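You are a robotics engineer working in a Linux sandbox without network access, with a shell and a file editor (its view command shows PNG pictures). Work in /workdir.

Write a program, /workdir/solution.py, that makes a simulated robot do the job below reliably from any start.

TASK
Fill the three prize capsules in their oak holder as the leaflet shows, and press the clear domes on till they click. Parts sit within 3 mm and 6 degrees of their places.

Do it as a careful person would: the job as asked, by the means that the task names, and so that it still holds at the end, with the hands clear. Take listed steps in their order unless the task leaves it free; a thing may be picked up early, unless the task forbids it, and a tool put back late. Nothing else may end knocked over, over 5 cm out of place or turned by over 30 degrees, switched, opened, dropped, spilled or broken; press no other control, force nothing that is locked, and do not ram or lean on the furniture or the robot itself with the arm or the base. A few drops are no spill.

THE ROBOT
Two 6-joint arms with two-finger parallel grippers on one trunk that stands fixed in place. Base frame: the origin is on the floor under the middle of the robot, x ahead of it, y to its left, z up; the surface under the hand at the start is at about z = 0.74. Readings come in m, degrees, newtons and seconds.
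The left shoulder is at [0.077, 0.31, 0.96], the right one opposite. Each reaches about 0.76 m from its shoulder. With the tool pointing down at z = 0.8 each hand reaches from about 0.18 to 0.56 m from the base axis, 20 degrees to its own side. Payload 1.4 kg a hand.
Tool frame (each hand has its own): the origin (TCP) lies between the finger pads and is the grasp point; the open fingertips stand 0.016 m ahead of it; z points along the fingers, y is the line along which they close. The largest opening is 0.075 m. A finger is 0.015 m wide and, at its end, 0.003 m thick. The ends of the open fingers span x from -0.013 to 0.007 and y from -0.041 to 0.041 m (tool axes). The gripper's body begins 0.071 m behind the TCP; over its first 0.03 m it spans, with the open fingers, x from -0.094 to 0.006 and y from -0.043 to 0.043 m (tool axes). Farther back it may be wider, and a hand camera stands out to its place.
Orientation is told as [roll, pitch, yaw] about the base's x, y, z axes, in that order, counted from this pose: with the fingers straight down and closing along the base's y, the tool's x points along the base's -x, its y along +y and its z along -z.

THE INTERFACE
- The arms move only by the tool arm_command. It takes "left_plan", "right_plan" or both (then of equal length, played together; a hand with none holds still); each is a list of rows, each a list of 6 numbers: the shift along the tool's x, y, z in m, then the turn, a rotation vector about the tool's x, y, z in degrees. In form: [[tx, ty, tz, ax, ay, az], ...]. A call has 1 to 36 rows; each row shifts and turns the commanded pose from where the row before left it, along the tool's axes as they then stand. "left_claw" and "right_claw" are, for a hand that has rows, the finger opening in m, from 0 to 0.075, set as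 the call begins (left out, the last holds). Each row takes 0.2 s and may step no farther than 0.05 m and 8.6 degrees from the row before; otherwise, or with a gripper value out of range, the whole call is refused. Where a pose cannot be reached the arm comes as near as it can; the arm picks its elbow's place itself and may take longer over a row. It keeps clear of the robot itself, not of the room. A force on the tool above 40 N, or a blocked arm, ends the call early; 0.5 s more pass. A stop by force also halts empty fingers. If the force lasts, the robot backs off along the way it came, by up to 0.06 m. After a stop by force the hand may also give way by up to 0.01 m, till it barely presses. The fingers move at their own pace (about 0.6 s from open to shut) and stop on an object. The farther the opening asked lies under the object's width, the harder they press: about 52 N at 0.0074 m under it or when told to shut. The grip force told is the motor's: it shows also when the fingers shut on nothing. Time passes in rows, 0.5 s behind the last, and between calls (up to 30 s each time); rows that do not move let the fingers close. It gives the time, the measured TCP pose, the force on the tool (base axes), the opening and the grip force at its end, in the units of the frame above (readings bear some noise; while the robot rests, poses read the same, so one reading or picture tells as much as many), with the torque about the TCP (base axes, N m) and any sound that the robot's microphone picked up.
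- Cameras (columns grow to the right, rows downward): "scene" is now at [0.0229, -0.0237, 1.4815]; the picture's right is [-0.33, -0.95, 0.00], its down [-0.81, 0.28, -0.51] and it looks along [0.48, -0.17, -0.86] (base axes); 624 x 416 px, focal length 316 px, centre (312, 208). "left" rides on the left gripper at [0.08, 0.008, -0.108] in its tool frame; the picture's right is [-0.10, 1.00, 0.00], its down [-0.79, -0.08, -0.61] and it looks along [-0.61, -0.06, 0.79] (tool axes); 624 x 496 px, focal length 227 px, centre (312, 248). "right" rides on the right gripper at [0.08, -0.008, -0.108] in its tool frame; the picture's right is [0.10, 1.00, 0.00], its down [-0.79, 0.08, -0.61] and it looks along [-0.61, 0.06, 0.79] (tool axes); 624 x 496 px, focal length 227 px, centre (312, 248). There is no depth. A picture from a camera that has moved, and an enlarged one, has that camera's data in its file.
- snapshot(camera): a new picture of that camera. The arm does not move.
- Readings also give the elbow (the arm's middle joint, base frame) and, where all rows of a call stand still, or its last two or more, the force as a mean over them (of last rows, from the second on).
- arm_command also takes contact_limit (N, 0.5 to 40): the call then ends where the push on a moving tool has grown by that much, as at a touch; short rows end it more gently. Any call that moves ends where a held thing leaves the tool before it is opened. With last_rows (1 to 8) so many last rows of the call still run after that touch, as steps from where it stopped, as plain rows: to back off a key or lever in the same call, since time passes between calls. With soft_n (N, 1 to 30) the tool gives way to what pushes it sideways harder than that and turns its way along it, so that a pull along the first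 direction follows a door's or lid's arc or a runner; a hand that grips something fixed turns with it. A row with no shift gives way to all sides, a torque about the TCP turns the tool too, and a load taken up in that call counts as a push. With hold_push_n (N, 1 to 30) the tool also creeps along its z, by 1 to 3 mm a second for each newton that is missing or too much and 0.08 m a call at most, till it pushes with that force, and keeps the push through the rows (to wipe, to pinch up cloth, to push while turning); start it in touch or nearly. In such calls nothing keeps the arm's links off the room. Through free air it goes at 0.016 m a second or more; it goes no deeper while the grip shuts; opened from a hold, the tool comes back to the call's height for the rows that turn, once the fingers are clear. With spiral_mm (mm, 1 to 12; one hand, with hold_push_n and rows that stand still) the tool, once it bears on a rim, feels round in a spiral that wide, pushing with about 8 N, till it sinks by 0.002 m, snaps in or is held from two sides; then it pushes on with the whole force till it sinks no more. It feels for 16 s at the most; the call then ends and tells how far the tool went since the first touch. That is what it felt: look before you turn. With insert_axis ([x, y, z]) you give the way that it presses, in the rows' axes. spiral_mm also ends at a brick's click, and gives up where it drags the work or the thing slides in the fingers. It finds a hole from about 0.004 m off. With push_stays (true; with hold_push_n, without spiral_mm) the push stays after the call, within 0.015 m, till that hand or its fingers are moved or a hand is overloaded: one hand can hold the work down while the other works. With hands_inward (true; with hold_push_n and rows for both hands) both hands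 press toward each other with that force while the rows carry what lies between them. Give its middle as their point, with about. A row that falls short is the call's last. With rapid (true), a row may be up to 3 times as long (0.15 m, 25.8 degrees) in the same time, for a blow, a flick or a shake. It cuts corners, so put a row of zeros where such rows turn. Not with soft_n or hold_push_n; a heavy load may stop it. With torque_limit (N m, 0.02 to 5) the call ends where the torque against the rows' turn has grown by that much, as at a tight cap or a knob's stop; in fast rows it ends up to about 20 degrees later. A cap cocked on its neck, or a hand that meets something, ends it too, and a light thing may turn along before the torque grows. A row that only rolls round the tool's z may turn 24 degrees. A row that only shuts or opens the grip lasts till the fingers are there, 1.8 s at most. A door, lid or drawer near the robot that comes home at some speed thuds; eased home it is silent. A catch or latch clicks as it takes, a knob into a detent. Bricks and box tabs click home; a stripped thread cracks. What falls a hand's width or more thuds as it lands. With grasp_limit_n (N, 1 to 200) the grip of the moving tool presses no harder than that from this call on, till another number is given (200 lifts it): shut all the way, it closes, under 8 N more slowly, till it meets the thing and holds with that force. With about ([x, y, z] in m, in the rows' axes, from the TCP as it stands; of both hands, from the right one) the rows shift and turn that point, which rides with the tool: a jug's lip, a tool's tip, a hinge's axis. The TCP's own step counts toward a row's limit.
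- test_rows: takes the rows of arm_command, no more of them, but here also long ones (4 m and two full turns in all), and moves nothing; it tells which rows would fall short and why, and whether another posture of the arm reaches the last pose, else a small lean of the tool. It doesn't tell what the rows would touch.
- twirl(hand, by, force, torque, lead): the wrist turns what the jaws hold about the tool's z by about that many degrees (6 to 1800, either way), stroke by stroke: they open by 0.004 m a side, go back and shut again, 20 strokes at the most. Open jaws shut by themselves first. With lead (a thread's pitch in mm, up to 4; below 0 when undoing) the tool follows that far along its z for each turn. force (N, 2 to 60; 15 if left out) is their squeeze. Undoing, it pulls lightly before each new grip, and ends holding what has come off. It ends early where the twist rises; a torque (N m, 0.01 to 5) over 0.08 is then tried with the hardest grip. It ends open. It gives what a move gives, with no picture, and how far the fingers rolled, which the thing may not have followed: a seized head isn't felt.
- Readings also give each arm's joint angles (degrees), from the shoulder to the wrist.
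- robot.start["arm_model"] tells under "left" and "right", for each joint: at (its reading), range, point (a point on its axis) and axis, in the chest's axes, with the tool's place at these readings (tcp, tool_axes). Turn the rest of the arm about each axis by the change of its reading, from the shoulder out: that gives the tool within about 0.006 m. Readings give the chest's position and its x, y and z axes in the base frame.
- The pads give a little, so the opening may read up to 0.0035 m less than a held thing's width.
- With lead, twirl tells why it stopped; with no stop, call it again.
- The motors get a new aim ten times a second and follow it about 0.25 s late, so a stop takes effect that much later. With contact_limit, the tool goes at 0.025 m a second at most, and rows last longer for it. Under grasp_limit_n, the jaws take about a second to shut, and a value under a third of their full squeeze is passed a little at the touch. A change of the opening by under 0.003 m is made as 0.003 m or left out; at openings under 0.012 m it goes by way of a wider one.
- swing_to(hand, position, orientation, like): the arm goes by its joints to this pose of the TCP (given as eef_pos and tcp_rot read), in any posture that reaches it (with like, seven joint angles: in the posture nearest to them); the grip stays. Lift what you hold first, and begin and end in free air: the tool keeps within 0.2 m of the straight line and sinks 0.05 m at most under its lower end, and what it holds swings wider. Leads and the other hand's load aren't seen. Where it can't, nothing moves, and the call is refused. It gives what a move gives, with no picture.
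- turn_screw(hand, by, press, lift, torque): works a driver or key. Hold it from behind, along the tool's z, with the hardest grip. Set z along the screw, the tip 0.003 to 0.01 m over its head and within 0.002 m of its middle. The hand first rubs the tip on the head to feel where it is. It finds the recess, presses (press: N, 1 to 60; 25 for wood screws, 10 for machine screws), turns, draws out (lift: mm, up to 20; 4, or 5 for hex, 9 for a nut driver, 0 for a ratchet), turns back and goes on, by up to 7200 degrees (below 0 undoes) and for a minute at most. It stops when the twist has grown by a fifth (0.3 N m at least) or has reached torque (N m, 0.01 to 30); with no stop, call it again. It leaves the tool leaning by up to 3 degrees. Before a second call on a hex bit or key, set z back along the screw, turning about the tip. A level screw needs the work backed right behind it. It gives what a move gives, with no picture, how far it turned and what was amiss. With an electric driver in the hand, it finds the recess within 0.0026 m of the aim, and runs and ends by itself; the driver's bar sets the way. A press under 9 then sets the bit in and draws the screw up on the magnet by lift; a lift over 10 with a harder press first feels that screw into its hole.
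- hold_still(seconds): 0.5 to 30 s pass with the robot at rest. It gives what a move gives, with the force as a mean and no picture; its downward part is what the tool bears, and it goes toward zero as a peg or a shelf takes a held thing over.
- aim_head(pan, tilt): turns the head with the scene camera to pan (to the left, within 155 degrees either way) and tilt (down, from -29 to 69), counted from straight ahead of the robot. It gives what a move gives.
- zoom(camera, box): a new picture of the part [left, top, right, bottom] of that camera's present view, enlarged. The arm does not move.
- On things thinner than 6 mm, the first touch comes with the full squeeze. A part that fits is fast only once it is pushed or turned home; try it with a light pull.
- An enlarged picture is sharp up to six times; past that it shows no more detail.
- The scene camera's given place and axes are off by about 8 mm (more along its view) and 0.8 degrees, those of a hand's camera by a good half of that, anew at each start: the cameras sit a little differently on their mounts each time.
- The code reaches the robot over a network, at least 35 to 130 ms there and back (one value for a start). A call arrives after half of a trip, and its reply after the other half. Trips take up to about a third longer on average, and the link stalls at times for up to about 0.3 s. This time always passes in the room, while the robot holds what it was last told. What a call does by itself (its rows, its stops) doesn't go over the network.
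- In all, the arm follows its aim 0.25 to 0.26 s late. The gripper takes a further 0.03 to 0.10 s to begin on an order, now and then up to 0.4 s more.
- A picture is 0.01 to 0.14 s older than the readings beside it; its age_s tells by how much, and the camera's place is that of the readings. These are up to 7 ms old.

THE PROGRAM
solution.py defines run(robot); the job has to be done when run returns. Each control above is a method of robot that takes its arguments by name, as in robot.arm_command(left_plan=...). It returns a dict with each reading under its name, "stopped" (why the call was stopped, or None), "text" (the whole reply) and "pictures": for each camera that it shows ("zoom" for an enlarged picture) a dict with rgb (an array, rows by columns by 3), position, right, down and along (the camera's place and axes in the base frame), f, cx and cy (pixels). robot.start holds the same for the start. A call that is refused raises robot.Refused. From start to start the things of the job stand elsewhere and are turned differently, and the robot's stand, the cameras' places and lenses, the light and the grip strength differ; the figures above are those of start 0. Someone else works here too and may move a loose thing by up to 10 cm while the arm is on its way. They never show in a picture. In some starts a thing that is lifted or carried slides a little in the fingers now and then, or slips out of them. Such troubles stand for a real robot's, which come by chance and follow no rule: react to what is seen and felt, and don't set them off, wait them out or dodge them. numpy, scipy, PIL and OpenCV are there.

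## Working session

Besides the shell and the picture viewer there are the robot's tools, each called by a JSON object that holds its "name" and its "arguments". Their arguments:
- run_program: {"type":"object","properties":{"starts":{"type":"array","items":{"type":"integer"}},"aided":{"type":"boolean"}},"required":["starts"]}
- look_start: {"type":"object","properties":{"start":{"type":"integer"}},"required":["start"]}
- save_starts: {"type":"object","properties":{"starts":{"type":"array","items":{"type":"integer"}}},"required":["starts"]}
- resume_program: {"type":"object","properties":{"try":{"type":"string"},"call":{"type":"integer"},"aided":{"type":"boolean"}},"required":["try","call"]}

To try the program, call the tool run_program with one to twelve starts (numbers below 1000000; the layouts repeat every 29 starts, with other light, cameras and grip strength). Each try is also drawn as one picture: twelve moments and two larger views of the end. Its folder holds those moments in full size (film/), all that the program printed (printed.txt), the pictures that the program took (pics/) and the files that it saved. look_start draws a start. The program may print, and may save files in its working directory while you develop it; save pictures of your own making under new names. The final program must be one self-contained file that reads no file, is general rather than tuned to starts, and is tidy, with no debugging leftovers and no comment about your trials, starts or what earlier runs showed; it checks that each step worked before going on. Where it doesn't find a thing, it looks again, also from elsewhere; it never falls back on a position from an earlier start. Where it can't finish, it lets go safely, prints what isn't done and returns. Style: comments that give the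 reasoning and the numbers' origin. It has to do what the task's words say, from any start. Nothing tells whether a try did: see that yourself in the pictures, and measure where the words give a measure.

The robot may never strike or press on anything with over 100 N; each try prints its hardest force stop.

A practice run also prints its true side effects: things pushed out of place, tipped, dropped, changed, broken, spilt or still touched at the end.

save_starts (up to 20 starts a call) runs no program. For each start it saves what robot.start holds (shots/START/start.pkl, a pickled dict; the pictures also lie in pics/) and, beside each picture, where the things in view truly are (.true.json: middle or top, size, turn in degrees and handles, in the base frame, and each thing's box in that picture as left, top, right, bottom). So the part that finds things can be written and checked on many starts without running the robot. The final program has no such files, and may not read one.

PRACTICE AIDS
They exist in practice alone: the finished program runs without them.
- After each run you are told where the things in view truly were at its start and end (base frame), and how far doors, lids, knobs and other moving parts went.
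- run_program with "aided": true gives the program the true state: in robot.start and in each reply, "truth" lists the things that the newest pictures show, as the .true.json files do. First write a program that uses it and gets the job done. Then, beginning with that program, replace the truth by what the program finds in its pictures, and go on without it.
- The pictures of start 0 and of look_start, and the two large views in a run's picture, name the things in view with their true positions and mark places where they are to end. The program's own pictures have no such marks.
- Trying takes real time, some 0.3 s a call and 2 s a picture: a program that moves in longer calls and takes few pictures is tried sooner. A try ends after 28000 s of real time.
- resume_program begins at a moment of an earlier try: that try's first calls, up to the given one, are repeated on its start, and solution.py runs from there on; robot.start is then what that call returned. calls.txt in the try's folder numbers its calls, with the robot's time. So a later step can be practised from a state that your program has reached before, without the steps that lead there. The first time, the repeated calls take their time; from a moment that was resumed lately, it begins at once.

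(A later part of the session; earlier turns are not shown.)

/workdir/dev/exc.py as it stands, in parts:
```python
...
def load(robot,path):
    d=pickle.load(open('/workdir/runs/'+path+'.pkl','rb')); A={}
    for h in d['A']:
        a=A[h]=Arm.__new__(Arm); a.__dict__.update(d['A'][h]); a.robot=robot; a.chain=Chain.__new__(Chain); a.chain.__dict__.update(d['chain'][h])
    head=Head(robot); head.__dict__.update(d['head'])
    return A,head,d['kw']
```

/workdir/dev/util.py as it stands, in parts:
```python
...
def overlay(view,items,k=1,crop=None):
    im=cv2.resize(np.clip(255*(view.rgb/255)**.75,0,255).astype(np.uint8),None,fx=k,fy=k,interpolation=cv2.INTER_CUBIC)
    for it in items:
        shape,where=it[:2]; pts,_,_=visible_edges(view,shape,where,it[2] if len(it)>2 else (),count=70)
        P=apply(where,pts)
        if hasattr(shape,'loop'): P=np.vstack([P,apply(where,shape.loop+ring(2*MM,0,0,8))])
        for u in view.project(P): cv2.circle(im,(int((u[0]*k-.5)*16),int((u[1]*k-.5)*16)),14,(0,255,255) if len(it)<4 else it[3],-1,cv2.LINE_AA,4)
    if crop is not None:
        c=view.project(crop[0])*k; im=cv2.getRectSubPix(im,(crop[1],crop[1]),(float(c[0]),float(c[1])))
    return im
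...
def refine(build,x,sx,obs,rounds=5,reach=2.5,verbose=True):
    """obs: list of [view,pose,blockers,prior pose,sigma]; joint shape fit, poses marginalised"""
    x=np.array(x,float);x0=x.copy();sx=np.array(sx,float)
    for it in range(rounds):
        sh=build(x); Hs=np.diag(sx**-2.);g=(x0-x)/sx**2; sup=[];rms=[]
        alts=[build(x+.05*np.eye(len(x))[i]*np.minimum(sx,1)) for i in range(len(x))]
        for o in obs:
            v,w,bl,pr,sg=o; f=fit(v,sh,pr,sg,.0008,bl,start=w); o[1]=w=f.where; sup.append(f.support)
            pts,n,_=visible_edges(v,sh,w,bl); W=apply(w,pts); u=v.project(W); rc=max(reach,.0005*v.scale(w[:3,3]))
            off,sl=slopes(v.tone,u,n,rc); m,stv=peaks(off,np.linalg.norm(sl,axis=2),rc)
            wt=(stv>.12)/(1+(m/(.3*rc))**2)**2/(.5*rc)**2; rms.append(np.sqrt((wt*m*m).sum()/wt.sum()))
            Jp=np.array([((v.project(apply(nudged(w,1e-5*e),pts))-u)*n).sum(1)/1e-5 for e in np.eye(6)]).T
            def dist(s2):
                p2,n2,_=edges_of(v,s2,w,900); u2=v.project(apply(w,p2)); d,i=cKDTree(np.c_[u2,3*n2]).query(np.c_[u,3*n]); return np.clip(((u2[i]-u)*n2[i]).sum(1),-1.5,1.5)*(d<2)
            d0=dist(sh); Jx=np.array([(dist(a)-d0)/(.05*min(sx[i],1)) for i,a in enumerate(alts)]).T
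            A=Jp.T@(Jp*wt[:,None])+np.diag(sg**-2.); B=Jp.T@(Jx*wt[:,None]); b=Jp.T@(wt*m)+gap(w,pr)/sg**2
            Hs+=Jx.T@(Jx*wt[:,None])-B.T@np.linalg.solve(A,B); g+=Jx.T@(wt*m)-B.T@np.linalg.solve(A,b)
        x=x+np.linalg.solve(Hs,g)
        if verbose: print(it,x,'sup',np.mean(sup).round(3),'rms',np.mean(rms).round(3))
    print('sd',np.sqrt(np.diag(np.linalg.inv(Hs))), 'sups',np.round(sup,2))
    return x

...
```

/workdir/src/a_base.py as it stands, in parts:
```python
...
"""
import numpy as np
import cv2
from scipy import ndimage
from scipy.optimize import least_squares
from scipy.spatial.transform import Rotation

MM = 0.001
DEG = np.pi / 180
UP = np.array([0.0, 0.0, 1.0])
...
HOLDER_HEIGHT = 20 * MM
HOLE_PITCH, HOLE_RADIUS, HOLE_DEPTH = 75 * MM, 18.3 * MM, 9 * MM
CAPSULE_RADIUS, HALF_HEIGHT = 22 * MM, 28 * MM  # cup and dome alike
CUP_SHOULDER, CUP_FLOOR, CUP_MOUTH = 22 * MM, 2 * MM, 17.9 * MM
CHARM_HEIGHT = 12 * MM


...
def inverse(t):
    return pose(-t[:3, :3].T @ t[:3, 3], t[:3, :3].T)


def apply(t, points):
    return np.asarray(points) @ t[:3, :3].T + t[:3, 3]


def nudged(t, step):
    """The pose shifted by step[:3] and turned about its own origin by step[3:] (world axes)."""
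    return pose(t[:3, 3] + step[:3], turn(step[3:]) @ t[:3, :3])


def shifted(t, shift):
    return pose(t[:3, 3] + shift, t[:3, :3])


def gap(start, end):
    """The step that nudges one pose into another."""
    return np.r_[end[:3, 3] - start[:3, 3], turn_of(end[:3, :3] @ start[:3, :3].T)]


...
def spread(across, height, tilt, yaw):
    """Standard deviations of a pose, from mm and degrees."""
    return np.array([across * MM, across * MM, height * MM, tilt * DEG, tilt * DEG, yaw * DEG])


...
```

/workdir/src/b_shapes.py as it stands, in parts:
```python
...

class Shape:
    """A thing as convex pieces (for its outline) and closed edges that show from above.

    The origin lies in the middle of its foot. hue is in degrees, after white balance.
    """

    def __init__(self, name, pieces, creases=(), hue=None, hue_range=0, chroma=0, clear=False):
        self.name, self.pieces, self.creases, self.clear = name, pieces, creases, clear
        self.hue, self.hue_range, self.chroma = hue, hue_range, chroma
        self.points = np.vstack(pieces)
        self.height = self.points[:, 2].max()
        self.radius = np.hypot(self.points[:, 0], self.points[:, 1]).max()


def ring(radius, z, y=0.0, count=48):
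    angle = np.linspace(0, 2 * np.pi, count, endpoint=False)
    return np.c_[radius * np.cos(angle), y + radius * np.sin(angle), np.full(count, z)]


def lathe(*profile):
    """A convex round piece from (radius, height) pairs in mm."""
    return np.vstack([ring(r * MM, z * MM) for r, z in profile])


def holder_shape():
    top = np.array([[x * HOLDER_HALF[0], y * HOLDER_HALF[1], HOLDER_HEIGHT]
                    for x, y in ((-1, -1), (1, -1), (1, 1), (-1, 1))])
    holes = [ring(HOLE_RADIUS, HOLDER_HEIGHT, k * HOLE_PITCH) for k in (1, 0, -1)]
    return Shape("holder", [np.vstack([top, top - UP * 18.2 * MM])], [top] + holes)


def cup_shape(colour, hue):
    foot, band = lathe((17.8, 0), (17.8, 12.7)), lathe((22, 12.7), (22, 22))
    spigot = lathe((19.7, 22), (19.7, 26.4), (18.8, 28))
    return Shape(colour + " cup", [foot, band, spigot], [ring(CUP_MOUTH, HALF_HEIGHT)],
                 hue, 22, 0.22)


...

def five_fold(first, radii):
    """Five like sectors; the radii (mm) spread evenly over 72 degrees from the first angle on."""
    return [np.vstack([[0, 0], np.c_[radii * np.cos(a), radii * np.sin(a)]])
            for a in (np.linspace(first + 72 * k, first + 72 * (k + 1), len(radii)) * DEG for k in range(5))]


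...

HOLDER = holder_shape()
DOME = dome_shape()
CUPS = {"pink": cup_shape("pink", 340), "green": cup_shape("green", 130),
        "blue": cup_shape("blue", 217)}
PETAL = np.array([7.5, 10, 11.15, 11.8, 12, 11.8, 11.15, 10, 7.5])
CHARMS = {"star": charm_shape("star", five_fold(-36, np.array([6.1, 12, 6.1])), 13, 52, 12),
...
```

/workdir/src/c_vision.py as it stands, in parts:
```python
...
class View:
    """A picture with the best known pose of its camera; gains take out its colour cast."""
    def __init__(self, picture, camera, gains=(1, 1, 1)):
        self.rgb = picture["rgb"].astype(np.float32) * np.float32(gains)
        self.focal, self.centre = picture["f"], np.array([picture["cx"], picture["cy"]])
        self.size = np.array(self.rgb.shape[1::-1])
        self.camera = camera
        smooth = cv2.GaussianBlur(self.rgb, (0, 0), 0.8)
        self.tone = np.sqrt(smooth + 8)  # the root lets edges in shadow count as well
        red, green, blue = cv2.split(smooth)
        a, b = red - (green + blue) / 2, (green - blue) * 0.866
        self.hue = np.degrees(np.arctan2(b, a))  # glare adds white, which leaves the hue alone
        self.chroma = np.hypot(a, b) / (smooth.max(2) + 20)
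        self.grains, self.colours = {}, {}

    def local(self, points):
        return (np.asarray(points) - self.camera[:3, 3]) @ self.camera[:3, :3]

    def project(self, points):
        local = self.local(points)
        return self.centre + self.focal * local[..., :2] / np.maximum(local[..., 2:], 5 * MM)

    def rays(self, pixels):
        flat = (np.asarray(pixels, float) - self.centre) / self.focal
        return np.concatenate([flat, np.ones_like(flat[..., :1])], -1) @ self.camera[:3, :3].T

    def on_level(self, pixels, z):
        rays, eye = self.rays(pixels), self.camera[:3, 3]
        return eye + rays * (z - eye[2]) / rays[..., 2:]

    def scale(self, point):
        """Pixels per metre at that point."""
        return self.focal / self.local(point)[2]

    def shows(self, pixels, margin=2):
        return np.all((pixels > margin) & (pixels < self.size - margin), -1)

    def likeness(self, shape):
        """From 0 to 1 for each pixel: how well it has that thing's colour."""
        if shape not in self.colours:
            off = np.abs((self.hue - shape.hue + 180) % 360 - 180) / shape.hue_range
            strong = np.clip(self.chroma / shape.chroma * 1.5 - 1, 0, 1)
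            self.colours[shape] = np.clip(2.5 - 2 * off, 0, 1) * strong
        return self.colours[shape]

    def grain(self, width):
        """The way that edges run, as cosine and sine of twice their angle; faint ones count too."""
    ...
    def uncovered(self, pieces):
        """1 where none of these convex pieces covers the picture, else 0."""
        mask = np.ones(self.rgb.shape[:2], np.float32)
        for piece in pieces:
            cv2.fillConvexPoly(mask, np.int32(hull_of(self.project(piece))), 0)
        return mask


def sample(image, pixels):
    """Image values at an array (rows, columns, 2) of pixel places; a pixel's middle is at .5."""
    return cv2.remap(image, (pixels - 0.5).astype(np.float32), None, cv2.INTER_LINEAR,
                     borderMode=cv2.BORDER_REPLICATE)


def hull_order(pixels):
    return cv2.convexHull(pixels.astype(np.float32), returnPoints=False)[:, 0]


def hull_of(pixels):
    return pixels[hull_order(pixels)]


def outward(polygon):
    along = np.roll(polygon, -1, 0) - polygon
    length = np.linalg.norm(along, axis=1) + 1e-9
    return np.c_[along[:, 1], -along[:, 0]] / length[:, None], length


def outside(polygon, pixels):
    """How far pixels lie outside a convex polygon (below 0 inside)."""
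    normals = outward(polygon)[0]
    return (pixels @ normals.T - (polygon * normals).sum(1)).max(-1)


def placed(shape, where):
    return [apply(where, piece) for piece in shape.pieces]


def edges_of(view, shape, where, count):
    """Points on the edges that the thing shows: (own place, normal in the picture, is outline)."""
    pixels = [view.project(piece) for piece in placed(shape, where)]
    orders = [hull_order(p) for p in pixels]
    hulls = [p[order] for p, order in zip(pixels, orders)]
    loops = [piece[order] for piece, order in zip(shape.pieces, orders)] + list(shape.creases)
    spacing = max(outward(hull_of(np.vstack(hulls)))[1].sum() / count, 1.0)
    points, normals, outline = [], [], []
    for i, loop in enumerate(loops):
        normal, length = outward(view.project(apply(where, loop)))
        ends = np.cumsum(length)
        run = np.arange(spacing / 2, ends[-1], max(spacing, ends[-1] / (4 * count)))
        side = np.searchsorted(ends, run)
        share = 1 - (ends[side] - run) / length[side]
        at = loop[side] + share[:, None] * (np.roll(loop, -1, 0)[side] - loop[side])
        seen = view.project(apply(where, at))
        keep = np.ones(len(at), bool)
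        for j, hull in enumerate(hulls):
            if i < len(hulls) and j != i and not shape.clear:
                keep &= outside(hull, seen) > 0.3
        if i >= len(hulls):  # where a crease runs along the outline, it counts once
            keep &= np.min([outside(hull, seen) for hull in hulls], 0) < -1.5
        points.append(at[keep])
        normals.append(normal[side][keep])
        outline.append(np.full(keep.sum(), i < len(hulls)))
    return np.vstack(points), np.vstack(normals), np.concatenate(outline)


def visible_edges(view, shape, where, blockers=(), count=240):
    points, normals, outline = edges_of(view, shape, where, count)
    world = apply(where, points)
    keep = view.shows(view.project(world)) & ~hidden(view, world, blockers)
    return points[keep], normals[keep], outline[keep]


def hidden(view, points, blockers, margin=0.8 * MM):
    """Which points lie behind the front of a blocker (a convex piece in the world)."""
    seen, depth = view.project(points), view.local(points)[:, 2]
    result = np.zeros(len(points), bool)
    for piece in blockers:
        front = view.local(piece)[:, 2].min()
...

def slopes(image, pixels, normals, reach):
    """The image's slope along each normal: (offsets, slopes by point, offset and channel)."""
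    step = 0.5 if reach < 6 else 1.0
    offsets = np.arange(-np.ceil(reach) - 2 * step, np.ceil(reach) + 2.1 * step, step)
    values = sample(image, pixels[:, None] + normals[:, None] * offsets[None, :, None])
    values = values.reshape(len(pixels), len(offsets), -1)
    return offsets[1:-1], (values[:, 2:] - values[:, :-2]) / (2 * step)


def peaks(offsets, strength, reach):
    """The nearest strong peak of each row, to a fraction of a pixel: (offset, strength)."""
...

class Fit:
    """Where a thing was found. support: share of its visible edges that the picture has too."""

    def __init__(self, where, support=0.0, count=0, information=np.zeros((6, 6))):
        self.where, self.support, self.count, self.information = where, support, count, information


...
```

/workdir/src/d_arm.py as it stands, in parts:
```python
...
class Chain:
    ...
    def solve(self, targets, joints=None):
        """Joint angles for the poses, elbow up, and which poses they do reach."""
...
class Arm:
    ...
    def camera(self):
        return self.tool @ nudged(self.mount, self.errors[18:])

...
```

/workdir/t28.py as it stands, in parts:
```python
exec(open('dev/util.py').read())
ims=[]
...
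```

View /workdir/tmp/m.png

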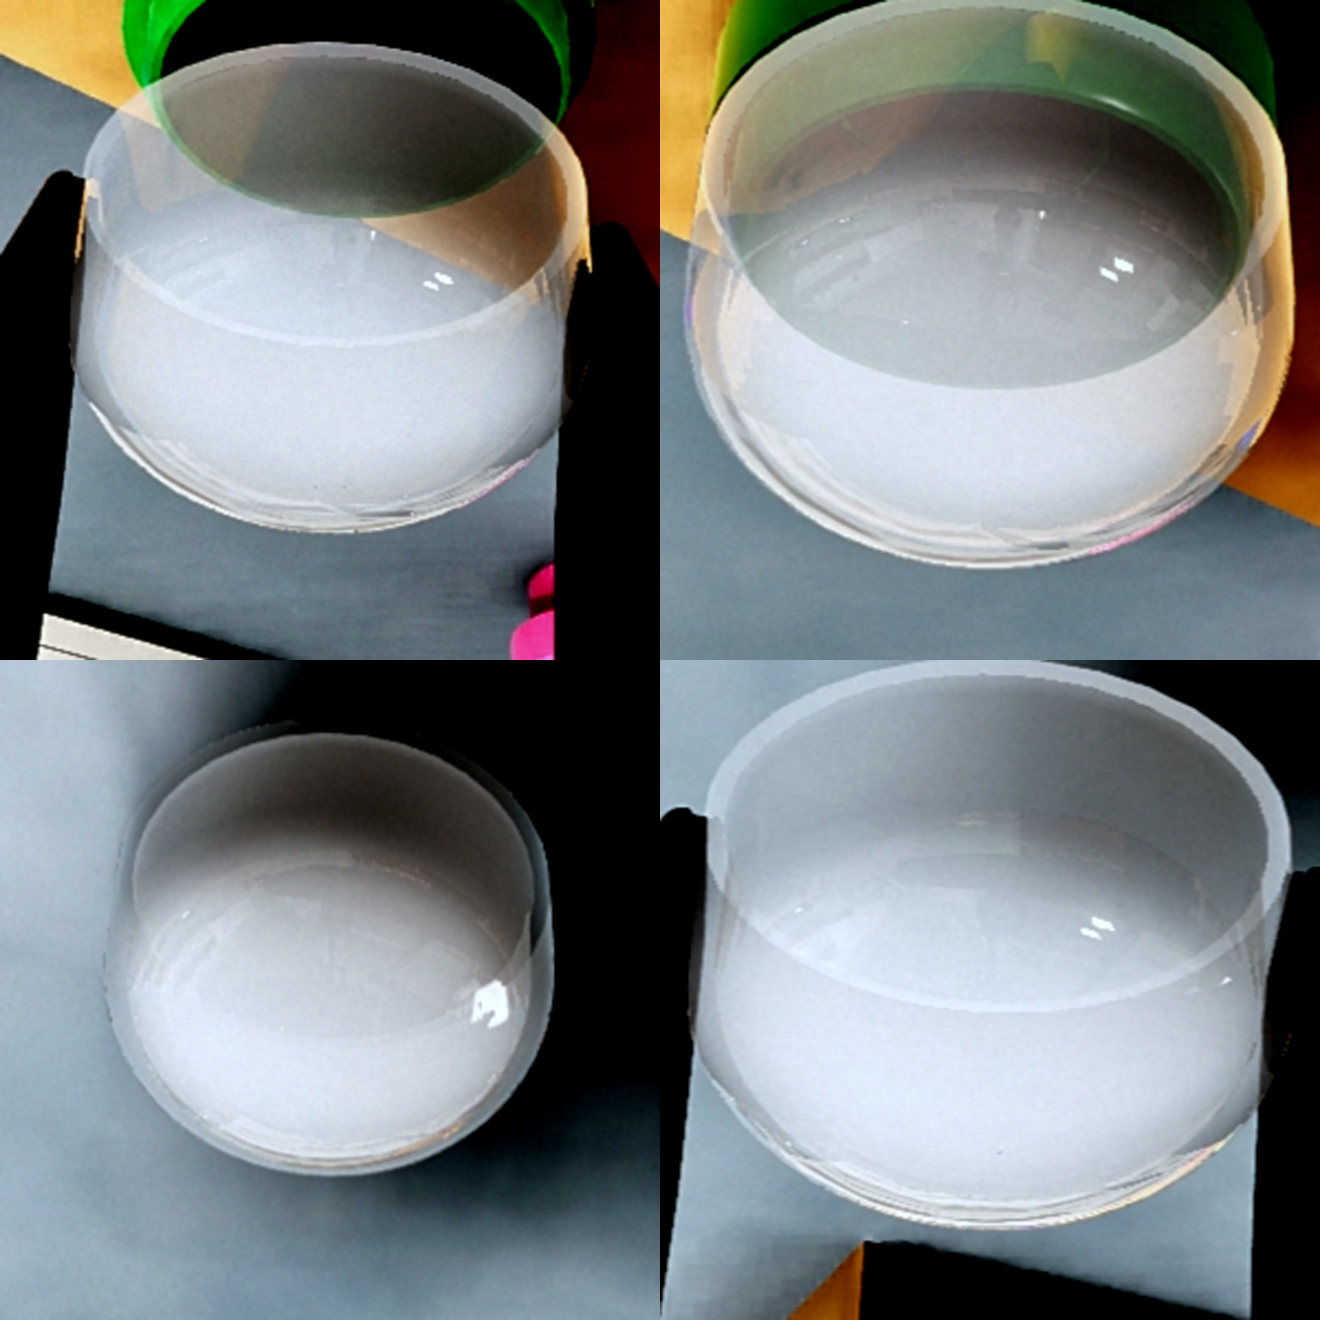

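```bash
cd /workdir && cp -r src tmp/src_old && python3 - <<'EOF'
import re
p='src/a_base.py'; s=open(p).read()
s=s.replace('''import numpy as np
import cv2
from scipy import ndimage
from scipy.optimize import least_squares
from scipy.spatial.transform import Rotation
''','''import copy
from collections import Counter, namedtuple

import cv2
import numpy as np
from scipy.optimize import least_squares
from scipy.spatial import ConvexHull
from scipy.spatial.transform import Rotation
''')
s=s.replace('''CAPSULE_RADIUS, HALF_HEIGHT = 22 * MM, 28 * MM  # cup and dome alike
CUP_SHOULDER, CUP_FLOOR, CUP_MOUTH = 22 * MM, 2 * MM, 17.9 * MM
CHARM_HEIGHT = 12 * MM
''','''CUP_HEIGHT, CUP_SHOULDER, CUP_FLOOR, CUP_MOUTH = 28 * MM, 22 * MM, 3 * MM, 17.9 * MM
SEAT = HOLDER_HEIGHT - HOLE_DEPTH  # a cup's foot in its hole, above the table
''')
open(p,'w').write(s)

p='src/b_shapes.py'; s=open(p).read()
a=s.index('class Shape:'); b=s.index('def ring(')
s=s[:a]+'''class Shape:
    """A thing as convex pieces (for its outline) and closed edges that show from above.

    The origin lies in the middle of its foot. colour is (hue, its range, least chroma), the
    hue in degrees after white balance. signs tells for each piece and crease whether it is
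    whiter (1) or darker (-1) inside; clear pieces don't hide each other.
    """

    def __init__(self, name, pieces, creases=(), colour=None, signs=None, clear=False):
        self.name, self.pieces, self.creases = name, pieces, creases
        self.colour, self.signs, self.clear = colour, signs, clear
        self.points = np.vstack(pieces)
        self.height = self.points[:, 2].max()
        self.radius = np.hypot(self.points[:, 0], self.points[:, 1]).max()


'''+s[b:]
a=s.index('def cup_shape('); b=s.index('def five_fold(')
s=s[:a]+'''def cup_shape(name, hue):
    """A foot, a wider band and the spigot that takes the dome; in a hole the foot is hidden."""
    foot, band = lathe((17.8, 0), (17.8, 12.7)), lathe((22, 12.7), (22, 22))
    spigot = lathe((19.7, 22), (19.7, 26.4), (18.8, 28))
    mouth, shoulder = ring(CUP_MOUTH, CUP_HEIGHT), ring(22 * MM, CUP_SHOULDER)
    shape = Shape(name, [foot, band, spigot], [mouth], (hue, 22, 0.22))
    shape.seated = Shape(name, [band, spigot], [mouth, shoulder], shape.colour)
    return shape


def dome_shape():
    """A short tube under a flattened half ball.

    On the table its inner wall shows through the outer one; off it, its rim is a white ring.
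    """
    angles = np.linspace(0, 88 * DEG, 14)
    walls = [lathe((r, 0), *zip(r * np.cos(angles), 11.5 + (top - 11.5) * np.sin(angles)))
             for r, top in ((22, 28), (19.8, 26.7))]
    shape = Shape("dome", walls, clear=True)
    shape.lifted = Shape("dome", walls[:1], [ring(22 * MM, 0), ring(20 * MM, 0)], signs=(1, 1, -1), clear=True)
    return shape


def charm_shape(name, sectors, loop, hue, hue_range):
    """A puffy charm: its outline (convex sectors, mm, loop toward +x) shrinks to both faces."""
    layers = ((0, 0.79), (2.9, 1), (9.1, 1), (12, 0.79))
    pieces = [np.vstack([np.c_[sector * scale, np.full(len(sector), z)] for z, scale in layers]) * MM
              for sector in sectors]
    shape = Shape(name, pieces, (), (hue, hue_range, 0.3))
    shape.loop = np.array([loop, 0, 6]) * MM
    shape.folds = 5 if len(sectors) == 5 else 1  # so many ways round it has the same outline
    return shape


'''+s[b:]
s=s.replace('''CUPS = {"pink": cup_shape("pink", 340), "green": cup_shape("green", 130),
        "blue": cup_shape("blue", 217)}
''','''TUBE = Shape("tube", [lathe((17.5, 0), (17.5, 72)), lathe((20, 72), (20, 82))], [ring(15.5 * MM, 82 * MM)])
CUPS = {"pink": cup_shape("pink cup", 340), "green": cup_shape("green cup", 130),
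        "blue": cup_shape("blue cup", 217)}
''')
s=s.replace('''HOLDER = holder_shape()
''','''HOLDER = holder_shape()
''')
s+='''def rim_pieces(cup):
    """A flat collar round the mouth of a cup at this pose: it hides what the cup's wall hides."""
    inner, outer = (ring(radius, CUP_HEIGHT, count=16) for radius in (CUP_MOUTH + 0.8 * MM, 60 * MM))
    sectors = np.stack([inner, outer, np.roll(inner, 1, 0), np.roll(outer, 1, 0)], 1)
    return [apply(cup, np.vstack([sector, sector - UP * 0.2 * MM])) for sector in sectors]


'''
open(p,'w').write(s)

p='src/c_vision.py'; s=open(p).read()
s=s.replace('''        self.grains, self.colours = {}, {}

''','''        self.grains, self.colours = {}, {}
        self.blockers, self.faces = [], []

    def behind(self, blockers):
        """The same view, knowing that these convex pieces hide what lies behind them."""
        view = copy.copy(self)
        view.blockers = [piece for piece in blockers if self.overlaps(piece)]
        view.faces = [ConvexHull(piece).equations for piece in view.blockers]
        return view

    def overlaps(self, piece):
        pixels = self.project(piece)
        return np.all(pixels.max(0) > 0) and np.all(pixels.min(0) < self.size)

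    def hides(self, points):
        """Which points' lines of sight pass through a blocker, or within 0.8 mm of it."""
        hidden = np.zeros(len(points), bool)
        for faces in self.faces:
            at_eye = faces[:, :3] @ self.camera[:3, 3] + faces[:, 3] - 0.8 * MM
            nearing = at_eye - (points @ faces[:, :3].T + faces[:, 3] - 0.8 * MM)
            share = at_eye / np.where(nearing == 0, 1e-12, nearing)
            enters = np.where(nearing >= 0, share, 0).max(1)
            leaves = np.where(nearing < 0, share, 1).min(1)
            hidden |= np.maximum(enters, 0) < np.minimum(leaves, 1)
        return hidden

''')
s=s.replace('''        if shape not in self.colours:
            off = np.abs((self.hue - shape.hue + 180) % 360 - 180) / shape.hue_range
            strong = np.clip(self.chroma / shape.chroma * 1.5 - 1, 0, 1)
            self.colours[shape] = np.clip(2.5 - 2 * off, 0, 1) * strong
        return self.colours[shape]
''','''        if shape.colour not in self.colours:
            hue, hue_range, chroma = shape.colour
            off = np.abs((self.hue - hue + 180) % 360 - 180) / hue_range
            strong = np.clip(self.chroma / chroma * 1.5 - 1, 0, 1)
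            self.colours[shape.colour] = np.clip(2.5 - 2 * off, 0, 1) * strong
        return self.colours[shape.colour]
''')
a=s.index('def edges_of('); b=s.index('def slopes(')
s=s[:a]+'''def edges_of(view, shape, where, count):
    """Points on the edges that the thing shows: own place, normal in the picture, and the
    number of the edge (first the pieces' outlines, then the creases)."""
    pixels = [view.project(piece) for piece in placed(shape, where)]
    orders = [hull_order(p) for p in pixels]
    hulls = [p[order] for p, order in zip(pixels, orders)]
    loops = [piece[order] for piece, order in zip(shape.pieces, orders)] + list(shape.creases)
    spacing = max(outward(hull_of(np.vstack(hulls)))[1].sum() / count, 1.0)
    points, normals, numbers = [], [], []
    for i, loop in enumerate(loops):
        normal, length = outward(view.project(apply(where, loop)))
        middle = view.project(apply(where, loop.mean(0)))
        normal *= np.sign(((view.project(apply(where, loop)) - middle) * normal).sum())
        ends = np.cumsum(length)
        run = np.arange(spacing / 2, ends[-1], max(spacing, ends[-1] / (4 * count)))
        side = np.searchsorted(ends, run)
        share = 1 - (ends[side] - run) / length[side]
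        at = loop[side] + share[:, None] * (np.roll(loop, -1, 0)[side] - loop[side])
        seen = view.project(apply(where, at))
        keep = np.ones(len(at), bool)
        for j, (hull, piece) in enumerate(zip(hulls, shape.pieces)):
            covers = j != i if i < len(hulls) else piece[:, 2].max() > loop[0, 2] + MM
            if covers and not shape.clear:
                keep &= outside(hull, seen) > 0.3
        if i >= len(hulls):  # where a crease runs along the outline, it counts once
            keep &= np.min([outside(hull, seen) for hull in hulls], 0) < -1.5
        points.append(at[keep])
        normals.append(normal[side][keep])
        numbers.append(np.full(keep.sum(), i))
    return np.vstack(points), np.vstack(normals), np.concatenate(numbers)


def visible_edges(view, shape, where, count=240):
    """The same for the edges that nothing else hides, with their share of all."""
    points, normals, numbers = edges_of(view, shape, where, count)
    world = apply(where, points)
    keep = view.shows(view.project(world)) & ~view.hides(world)
    return points[keep], normals[keep], numbers[keep], keep.sum() / max(len(keep), 1)


'''+s[b:]
a=s.index('class Fit:')
s=s[:a]+'''# Where a thing was found. support is the share of its visible edges that the picture has too,
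# visible the share of its edges in sight, information the inverse of the pose's covariance.
Fit = namedtuple("Fit", "where support visible information")


def fit(view, shape, guess, sigma, reach, start=None):
    """Move a thing's model till its edges lie on the picture's.

    guess and sigma are what is known beforehand; edges are sought up to reach (m) away.
    While the reach is long only the thing's own colour counts, so other edges don't lure it.
    """
    where = guess if start is None else start
    scale = view.scale(where[:3, 3])
    last = max(2.0, 0.5 * MM * scale)
    reach = max(reach * scale, last)
    reaches = np.r_[np.geomspace(reach, last, 2 + int(3 * np.log(reach / last))), last, last]
    for reach in reaches:
        points, normals, numbers, visible = visible_edges(view, shape, where)
        if len(points) < 15:
            return Fit(where, 0.0, visible, np.zeros((6, 6)))
        pixels = view.project(apply(where, points))
        if shape.colour and reach > 1.6 * last:
            offsets, slope = slopes(view.likeness(shape), pixels, normals, reach)
            offset, strength = peaks(offsets, -slope[..., 0], reach)
            found = (strength > 0.06) & (numbers < len(shape.pieces))
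        else:
            offsets, slope = slopes(view.tone, pixels, normals, reach)
            if shape.signs:  # white shows best in blue, even over the yellow of oak
                offset, strength = peaks(offsets, -1.7 * slope[..., 2] * np.take(shape.signs, numbers)[:, None], reach)
            else:
                offset, strength = peaks(offsets, np.linalg.norm(slope, axis=2), reach)
            found = strength > 0.12
        targets = pixels + normals * offset[:, None]
        for _ in range(4):
            world = apply(where, points)
            local = view.local(world)
            miss = ((targets - view.project(world)) * normals).sum(1)
            pull = np.c_[normals, -(normals * local[:, :2]).sum(1) / local[:, 2]]
            pull = (pull * view.focal / local[:, 2:]) @ view.camera[:3, :3].T
            jacobian = np.c_[pull, np.cross(world - where[:3, 3], pull)]
            # Neighbouring points err alike, so each is trusted only to half the reach.
            weight = found / (1 + (miss / (0.3 * reach)) ** 2) ** 2 / (0.5 * reach) ** 2
            information = jacobian.T @ (jacobian * weight[:, None])
            step = np.linalg.solve(information + np.diag(sigma ** -2.0),
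                                   jacobian.T @ (weight * miss) + gap(where, guess) / sigma ** 2)
            where = nudged(where, step)
    # The outline and each crease count alike: long edges may lie on a shadow's, small holes won't.
    groups = np.maximum(numbers - len(shape.pieces) + 1, 0)
    weights = 1 / np.maximum(np.bincount(groups), 30)[groups]
    return Fit(where, np.average(found & (np.abs(miss) < 0.45 * last), weights=weights), visible, information)


def search(view, shape, guess, reach, step):
    """Try the thing at every point of a level grid round the guess; gives the best (score, pose).

    The score, up to 1, is for edges that run the right way and, where the thing has a colour,
    for that colour just inside its outline and not outside.
    """
    ticks = np.arange(-reach, reach + step / 2, step)
    shifts = np.stack(np.meshgrid(ticks, ticks, [0.0]), -1).reshape(-1, 3)
    points, normals, numbers = edges_of(view, shape, guess, 48)
    pixels = view.project(apply(guess, points) + shifts[:, None])
    slack = max(1.5, step * view.scale(guess[:3, 3]))
    known = view.shows(pixels) & ~view.hides(apply(guess, points))
    doubled = np.c_[normals[:, 0] ** 2 - normals[:, 1] ** 2, 2 * normals[:, 0] * normals[:, 1]]
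    merit = (sample(view.grain(slack), pixels) * doubled).sum(-1)
    if shape.colour:
        inner, outer = (sample(view.likeness(shape), pixels + k * slack * normals) for k in (-1.5, 1.5))
        merit = np.where(numbers < len(shape.pieces), 0.3 * merit + 0.7 * (inner - outer), merit)
    scores = (merit * known).sum(1) / np.maximum(known.sum(1), 0.4 * len(points) + 1)
    return scores.max(), shifted(guess, shifts[scores.argmax()])


def hunt(view, shape, guesses, sigma, reach, step, keep=4):
    """Search round each guess, fit the most promising finds, and give the best fit.

    A fit may stick on a neighbouring edge, so the best is begun again from all sides, mostly
    along what the picture fixes least, till that no longer helps.
    """
    finds = sorted((search(view, shape, guess, reach, step) for guess in guesses), key=lambda f: -f[0])
    fits = [(fit(view, shape, where, sigma, 1.5 * step), where) for _, where in finds[:keep]]
    best, guess = max(fits, key=lambda pair: pair[0].support)
    draws = np.random.default_rng(0)
    for _ in range(4):
        firmness = best.information / np.trace(best.information[:3, :3] + 1e-9) / (0.6 * step) ** 2
        root = np.linalg.cholesky(np.linalg.inv(firmness + np.diag(sigma ** -2.0)))
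        starts = [nudged(best.where, root @ draw * sign) for draw in draws.normal(size=(2, 6)) for sign in (1, -1)]
        other = max((fit(view, shape, guess, sigma, 2 * step, start) for start in starts), key=lambda f: f.support)
        if other.support < best.support + 0.02:
            break
        best = other
    return best


def variants(where, rises=(0,), yaws=(0,)):
    """The pose raised by each rise (mm) and turned by each yaw (degrees)."""
    return [nudged(where, np.r_[UP * rise * MM, UP * yaw * DEG]) for rise in rises for yaw in yaws]


def loop_signs(view, shape, where):
    """How much of a loop shows at each of the places where this charm's outline allows one.

    The loop is a shiny ring of 2 mm radius: fine, strong detail just outside the outline.
    """
    scale = view.scale(where[:3, 3])
    grey = view.tone.mean(2)
    detail = np.abs(grey - cv2.medianBlur(grey, 5) if scale < 3000 else grey - cv2.GaussianBlur(grey, (0, 0), 0.6 * MM * scale))
    reach = 2 * int(0.5 * MM * scale + 1) + 1
    free = cv2.erode(view.uncovered(placed(shape, where)), np.ones((reach, reach)))
    disc = shape.loop + np.vstack([ring(radius * MM, 0) for radius in (1, 1.5, 2, 2.5)])
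    signs = []
    for turned in variants(where, yaws=np.arange(shape.folds) * 360 / shape.folds):
        points = apply(turned, disc)
        pixels = view.project(points)[None]
        known = sample(free, pixels)[0] * ~view.hides(points)
        signs.append((sample(detail, pixels)[0] * known).sum() / (known.sum() + 10))
    return np.array(signs)


'''
open(p,'w').write(s)
p='dev/util.py'; s=open(p).read()
s=s.replace("pts,_,_=visible_edges(view,shape,where,it[2] if len(it)>2 else (),count=70)","pts=visible_edges(view.behind(it[2]) if len(it)>2 and len(it[2]) else view,shape,where,count=70)[0]")
s=s.replace("f=fit(v,sh,pr,sg,.0008,bl,start=w)","v=v.behind(bl); f=fit(v,sh,pr,sg,.0008,start=w)").replace("pts,n,_=visible_edges(v,sh,w,bl)","pts,n,_,_=visible_edges(v,sh,w)")
open(p,'w').write(s)
EOF
cat > t29.py <<'EOF'
exec(open('dev/util.py').read())
d=pickle.load(open('runs/013_start0/c0.pkl','rb'))
def pic(n):
    j=json.load(open(f'runs/013_start0/pics/{n:03d}_zoom.json')); j['rgb']=np.array(Image.open(f'runs/013_start0/pics/{n:03d}_zoom.png'))[...,:3]; return j
S=[s for s in d['A']['left']['sightings'] if not s[4]]+[s for s in d['A']['right']['sightings'] if not s[4]]
rng=np.random.default_rng(1)
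for n,s in zip((36,40,43,50,54,13,17,21,24,28),S):
    p=pic(n); H=s[2]; v=View(p,H@inverse(s[1])); f=hunt(v,HOLDER,variants(H,(-4,0,4)),spread(30,30,6,6),.008,.002)
    v.camera=H@inverse(f.where)@v.camera; C=v.camera; res=[]; t=time.time()
    for k in range(8):
        g=nudged(H,rng.normal(size=6)*spread(3,3,1,1)); f2=hunt(v,HOLDER,variants(g,(-4,0,4)),spread(30,30,6,6),.008,.002); res.append((round(f2.support,2),round(np.linalg.norm(gap(H,f2.where)[:3])*1000,1)))
    print(n,round(f.support,2),gap(H,f.where)/U,[tuple(map(float,r)) for r in res],round((time.time()-t)/8,2))
EOF
python3 t29.py
```

```text
36 0.94 [ 0.01  0.   -0.   -0.   -0.01  0.  ] [(0.94, 0.0), (0.94, 0.0), (0.94, 0.0), (0.94, 0.0), (0.94, 0.0), (0.94, 0.0), (0.94, 0.0), (0.94, 0.0)] 0.1
40 0.88 [ 3.4  -4.36 -3.6  -0.08 -1.24 -0.07] [(0.88, 0.0), (0.88, 0.0), (0.89, 0.0), (0.88, 0.0), (0.9, 1.0), (0.88, 0.0), (0.88, 0.0), (0.88, 0.0)] 0.14
43 0.92 [-0. -0.  0.  0. -0. -0.] [(0.92, 0.0), (0.92, 0.0), (0.92, 0.0), (0.92, 0.0), (0.92, 0.0), (0.92, 0.0), (0.92, 0.0), (0.92, 0.0)] 0.13
50 0.91 [ 0.01  0.   -0.01 -0.    0.    0.  ] [(0.91, 0.0), (0.91, 0.0), (0.91, 0.0), (0.91, 0.0), (0.91, 0.0), (0.91, 0.0), (0.91, 0.0), (0.91, 0.0)] 0.15
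54 0.95 [ 0. -0.  0.  0. -0.  0.] [(0.95, 0.0), (0.95, 0.0), (0.95, 0.0), (0.95, 0.0), (0.95, 0.0), (0.95, 0.0), (0.95, 0.0), (0.95, 0.0)] 0.13
13 0.95 [-0.    0.01  0.    0.   -0.01 -0.  ] [(0.95, 0.0), (0.95, 0.0), (0.95, 0.0), (0.95, 0.0), (0.95, 0.0), (0.95, 0.0), (0.95, 0.0), (0.95, 0.0)] 0.11
17 0.91 [-0.09 -0.06  0.09 -0.03  0.03 -0.02] [(0.91, 0.1), (0.91, 0.1), (0.91, 0.1), (0.91, 0.1), (0.91, 0.1), (0.91, 0.1), (0.91, 0.0), (0.91, 0.0)] 0.12
21 0.95 [-0.  0.  0. -0.  0.  0.] [(0.95, 0.0), (0.95, 0.0), (0.95, 0.0), (0.95, 0.0), (0.95, 0.0), (0.95, 0.0), (0.95, 0.0), (0.95, 0.0)] 0.14
24 0.91 [ 0.01  0.   -0.01  0.   -0.    0.  ] [(0.91, 0.0), (0.91, 0.0), (0.91, 0.0), (0.91, 0.0), (0.91, 0.0), (0.91, 0.0), (0.91, 0.0), (0.91, 0.0)] 0.13
28 0.91 [-0.01  0.    0.01  0.    0.01  0.  ] [(0.91, 0.0), (0.91, 0.0), (0.91, 0.0), (0.91, 0.0), (0.91, 0.0), (0.91, 0.0), (0.91, 0.0), (0.91, 0.0)] 0.14
```

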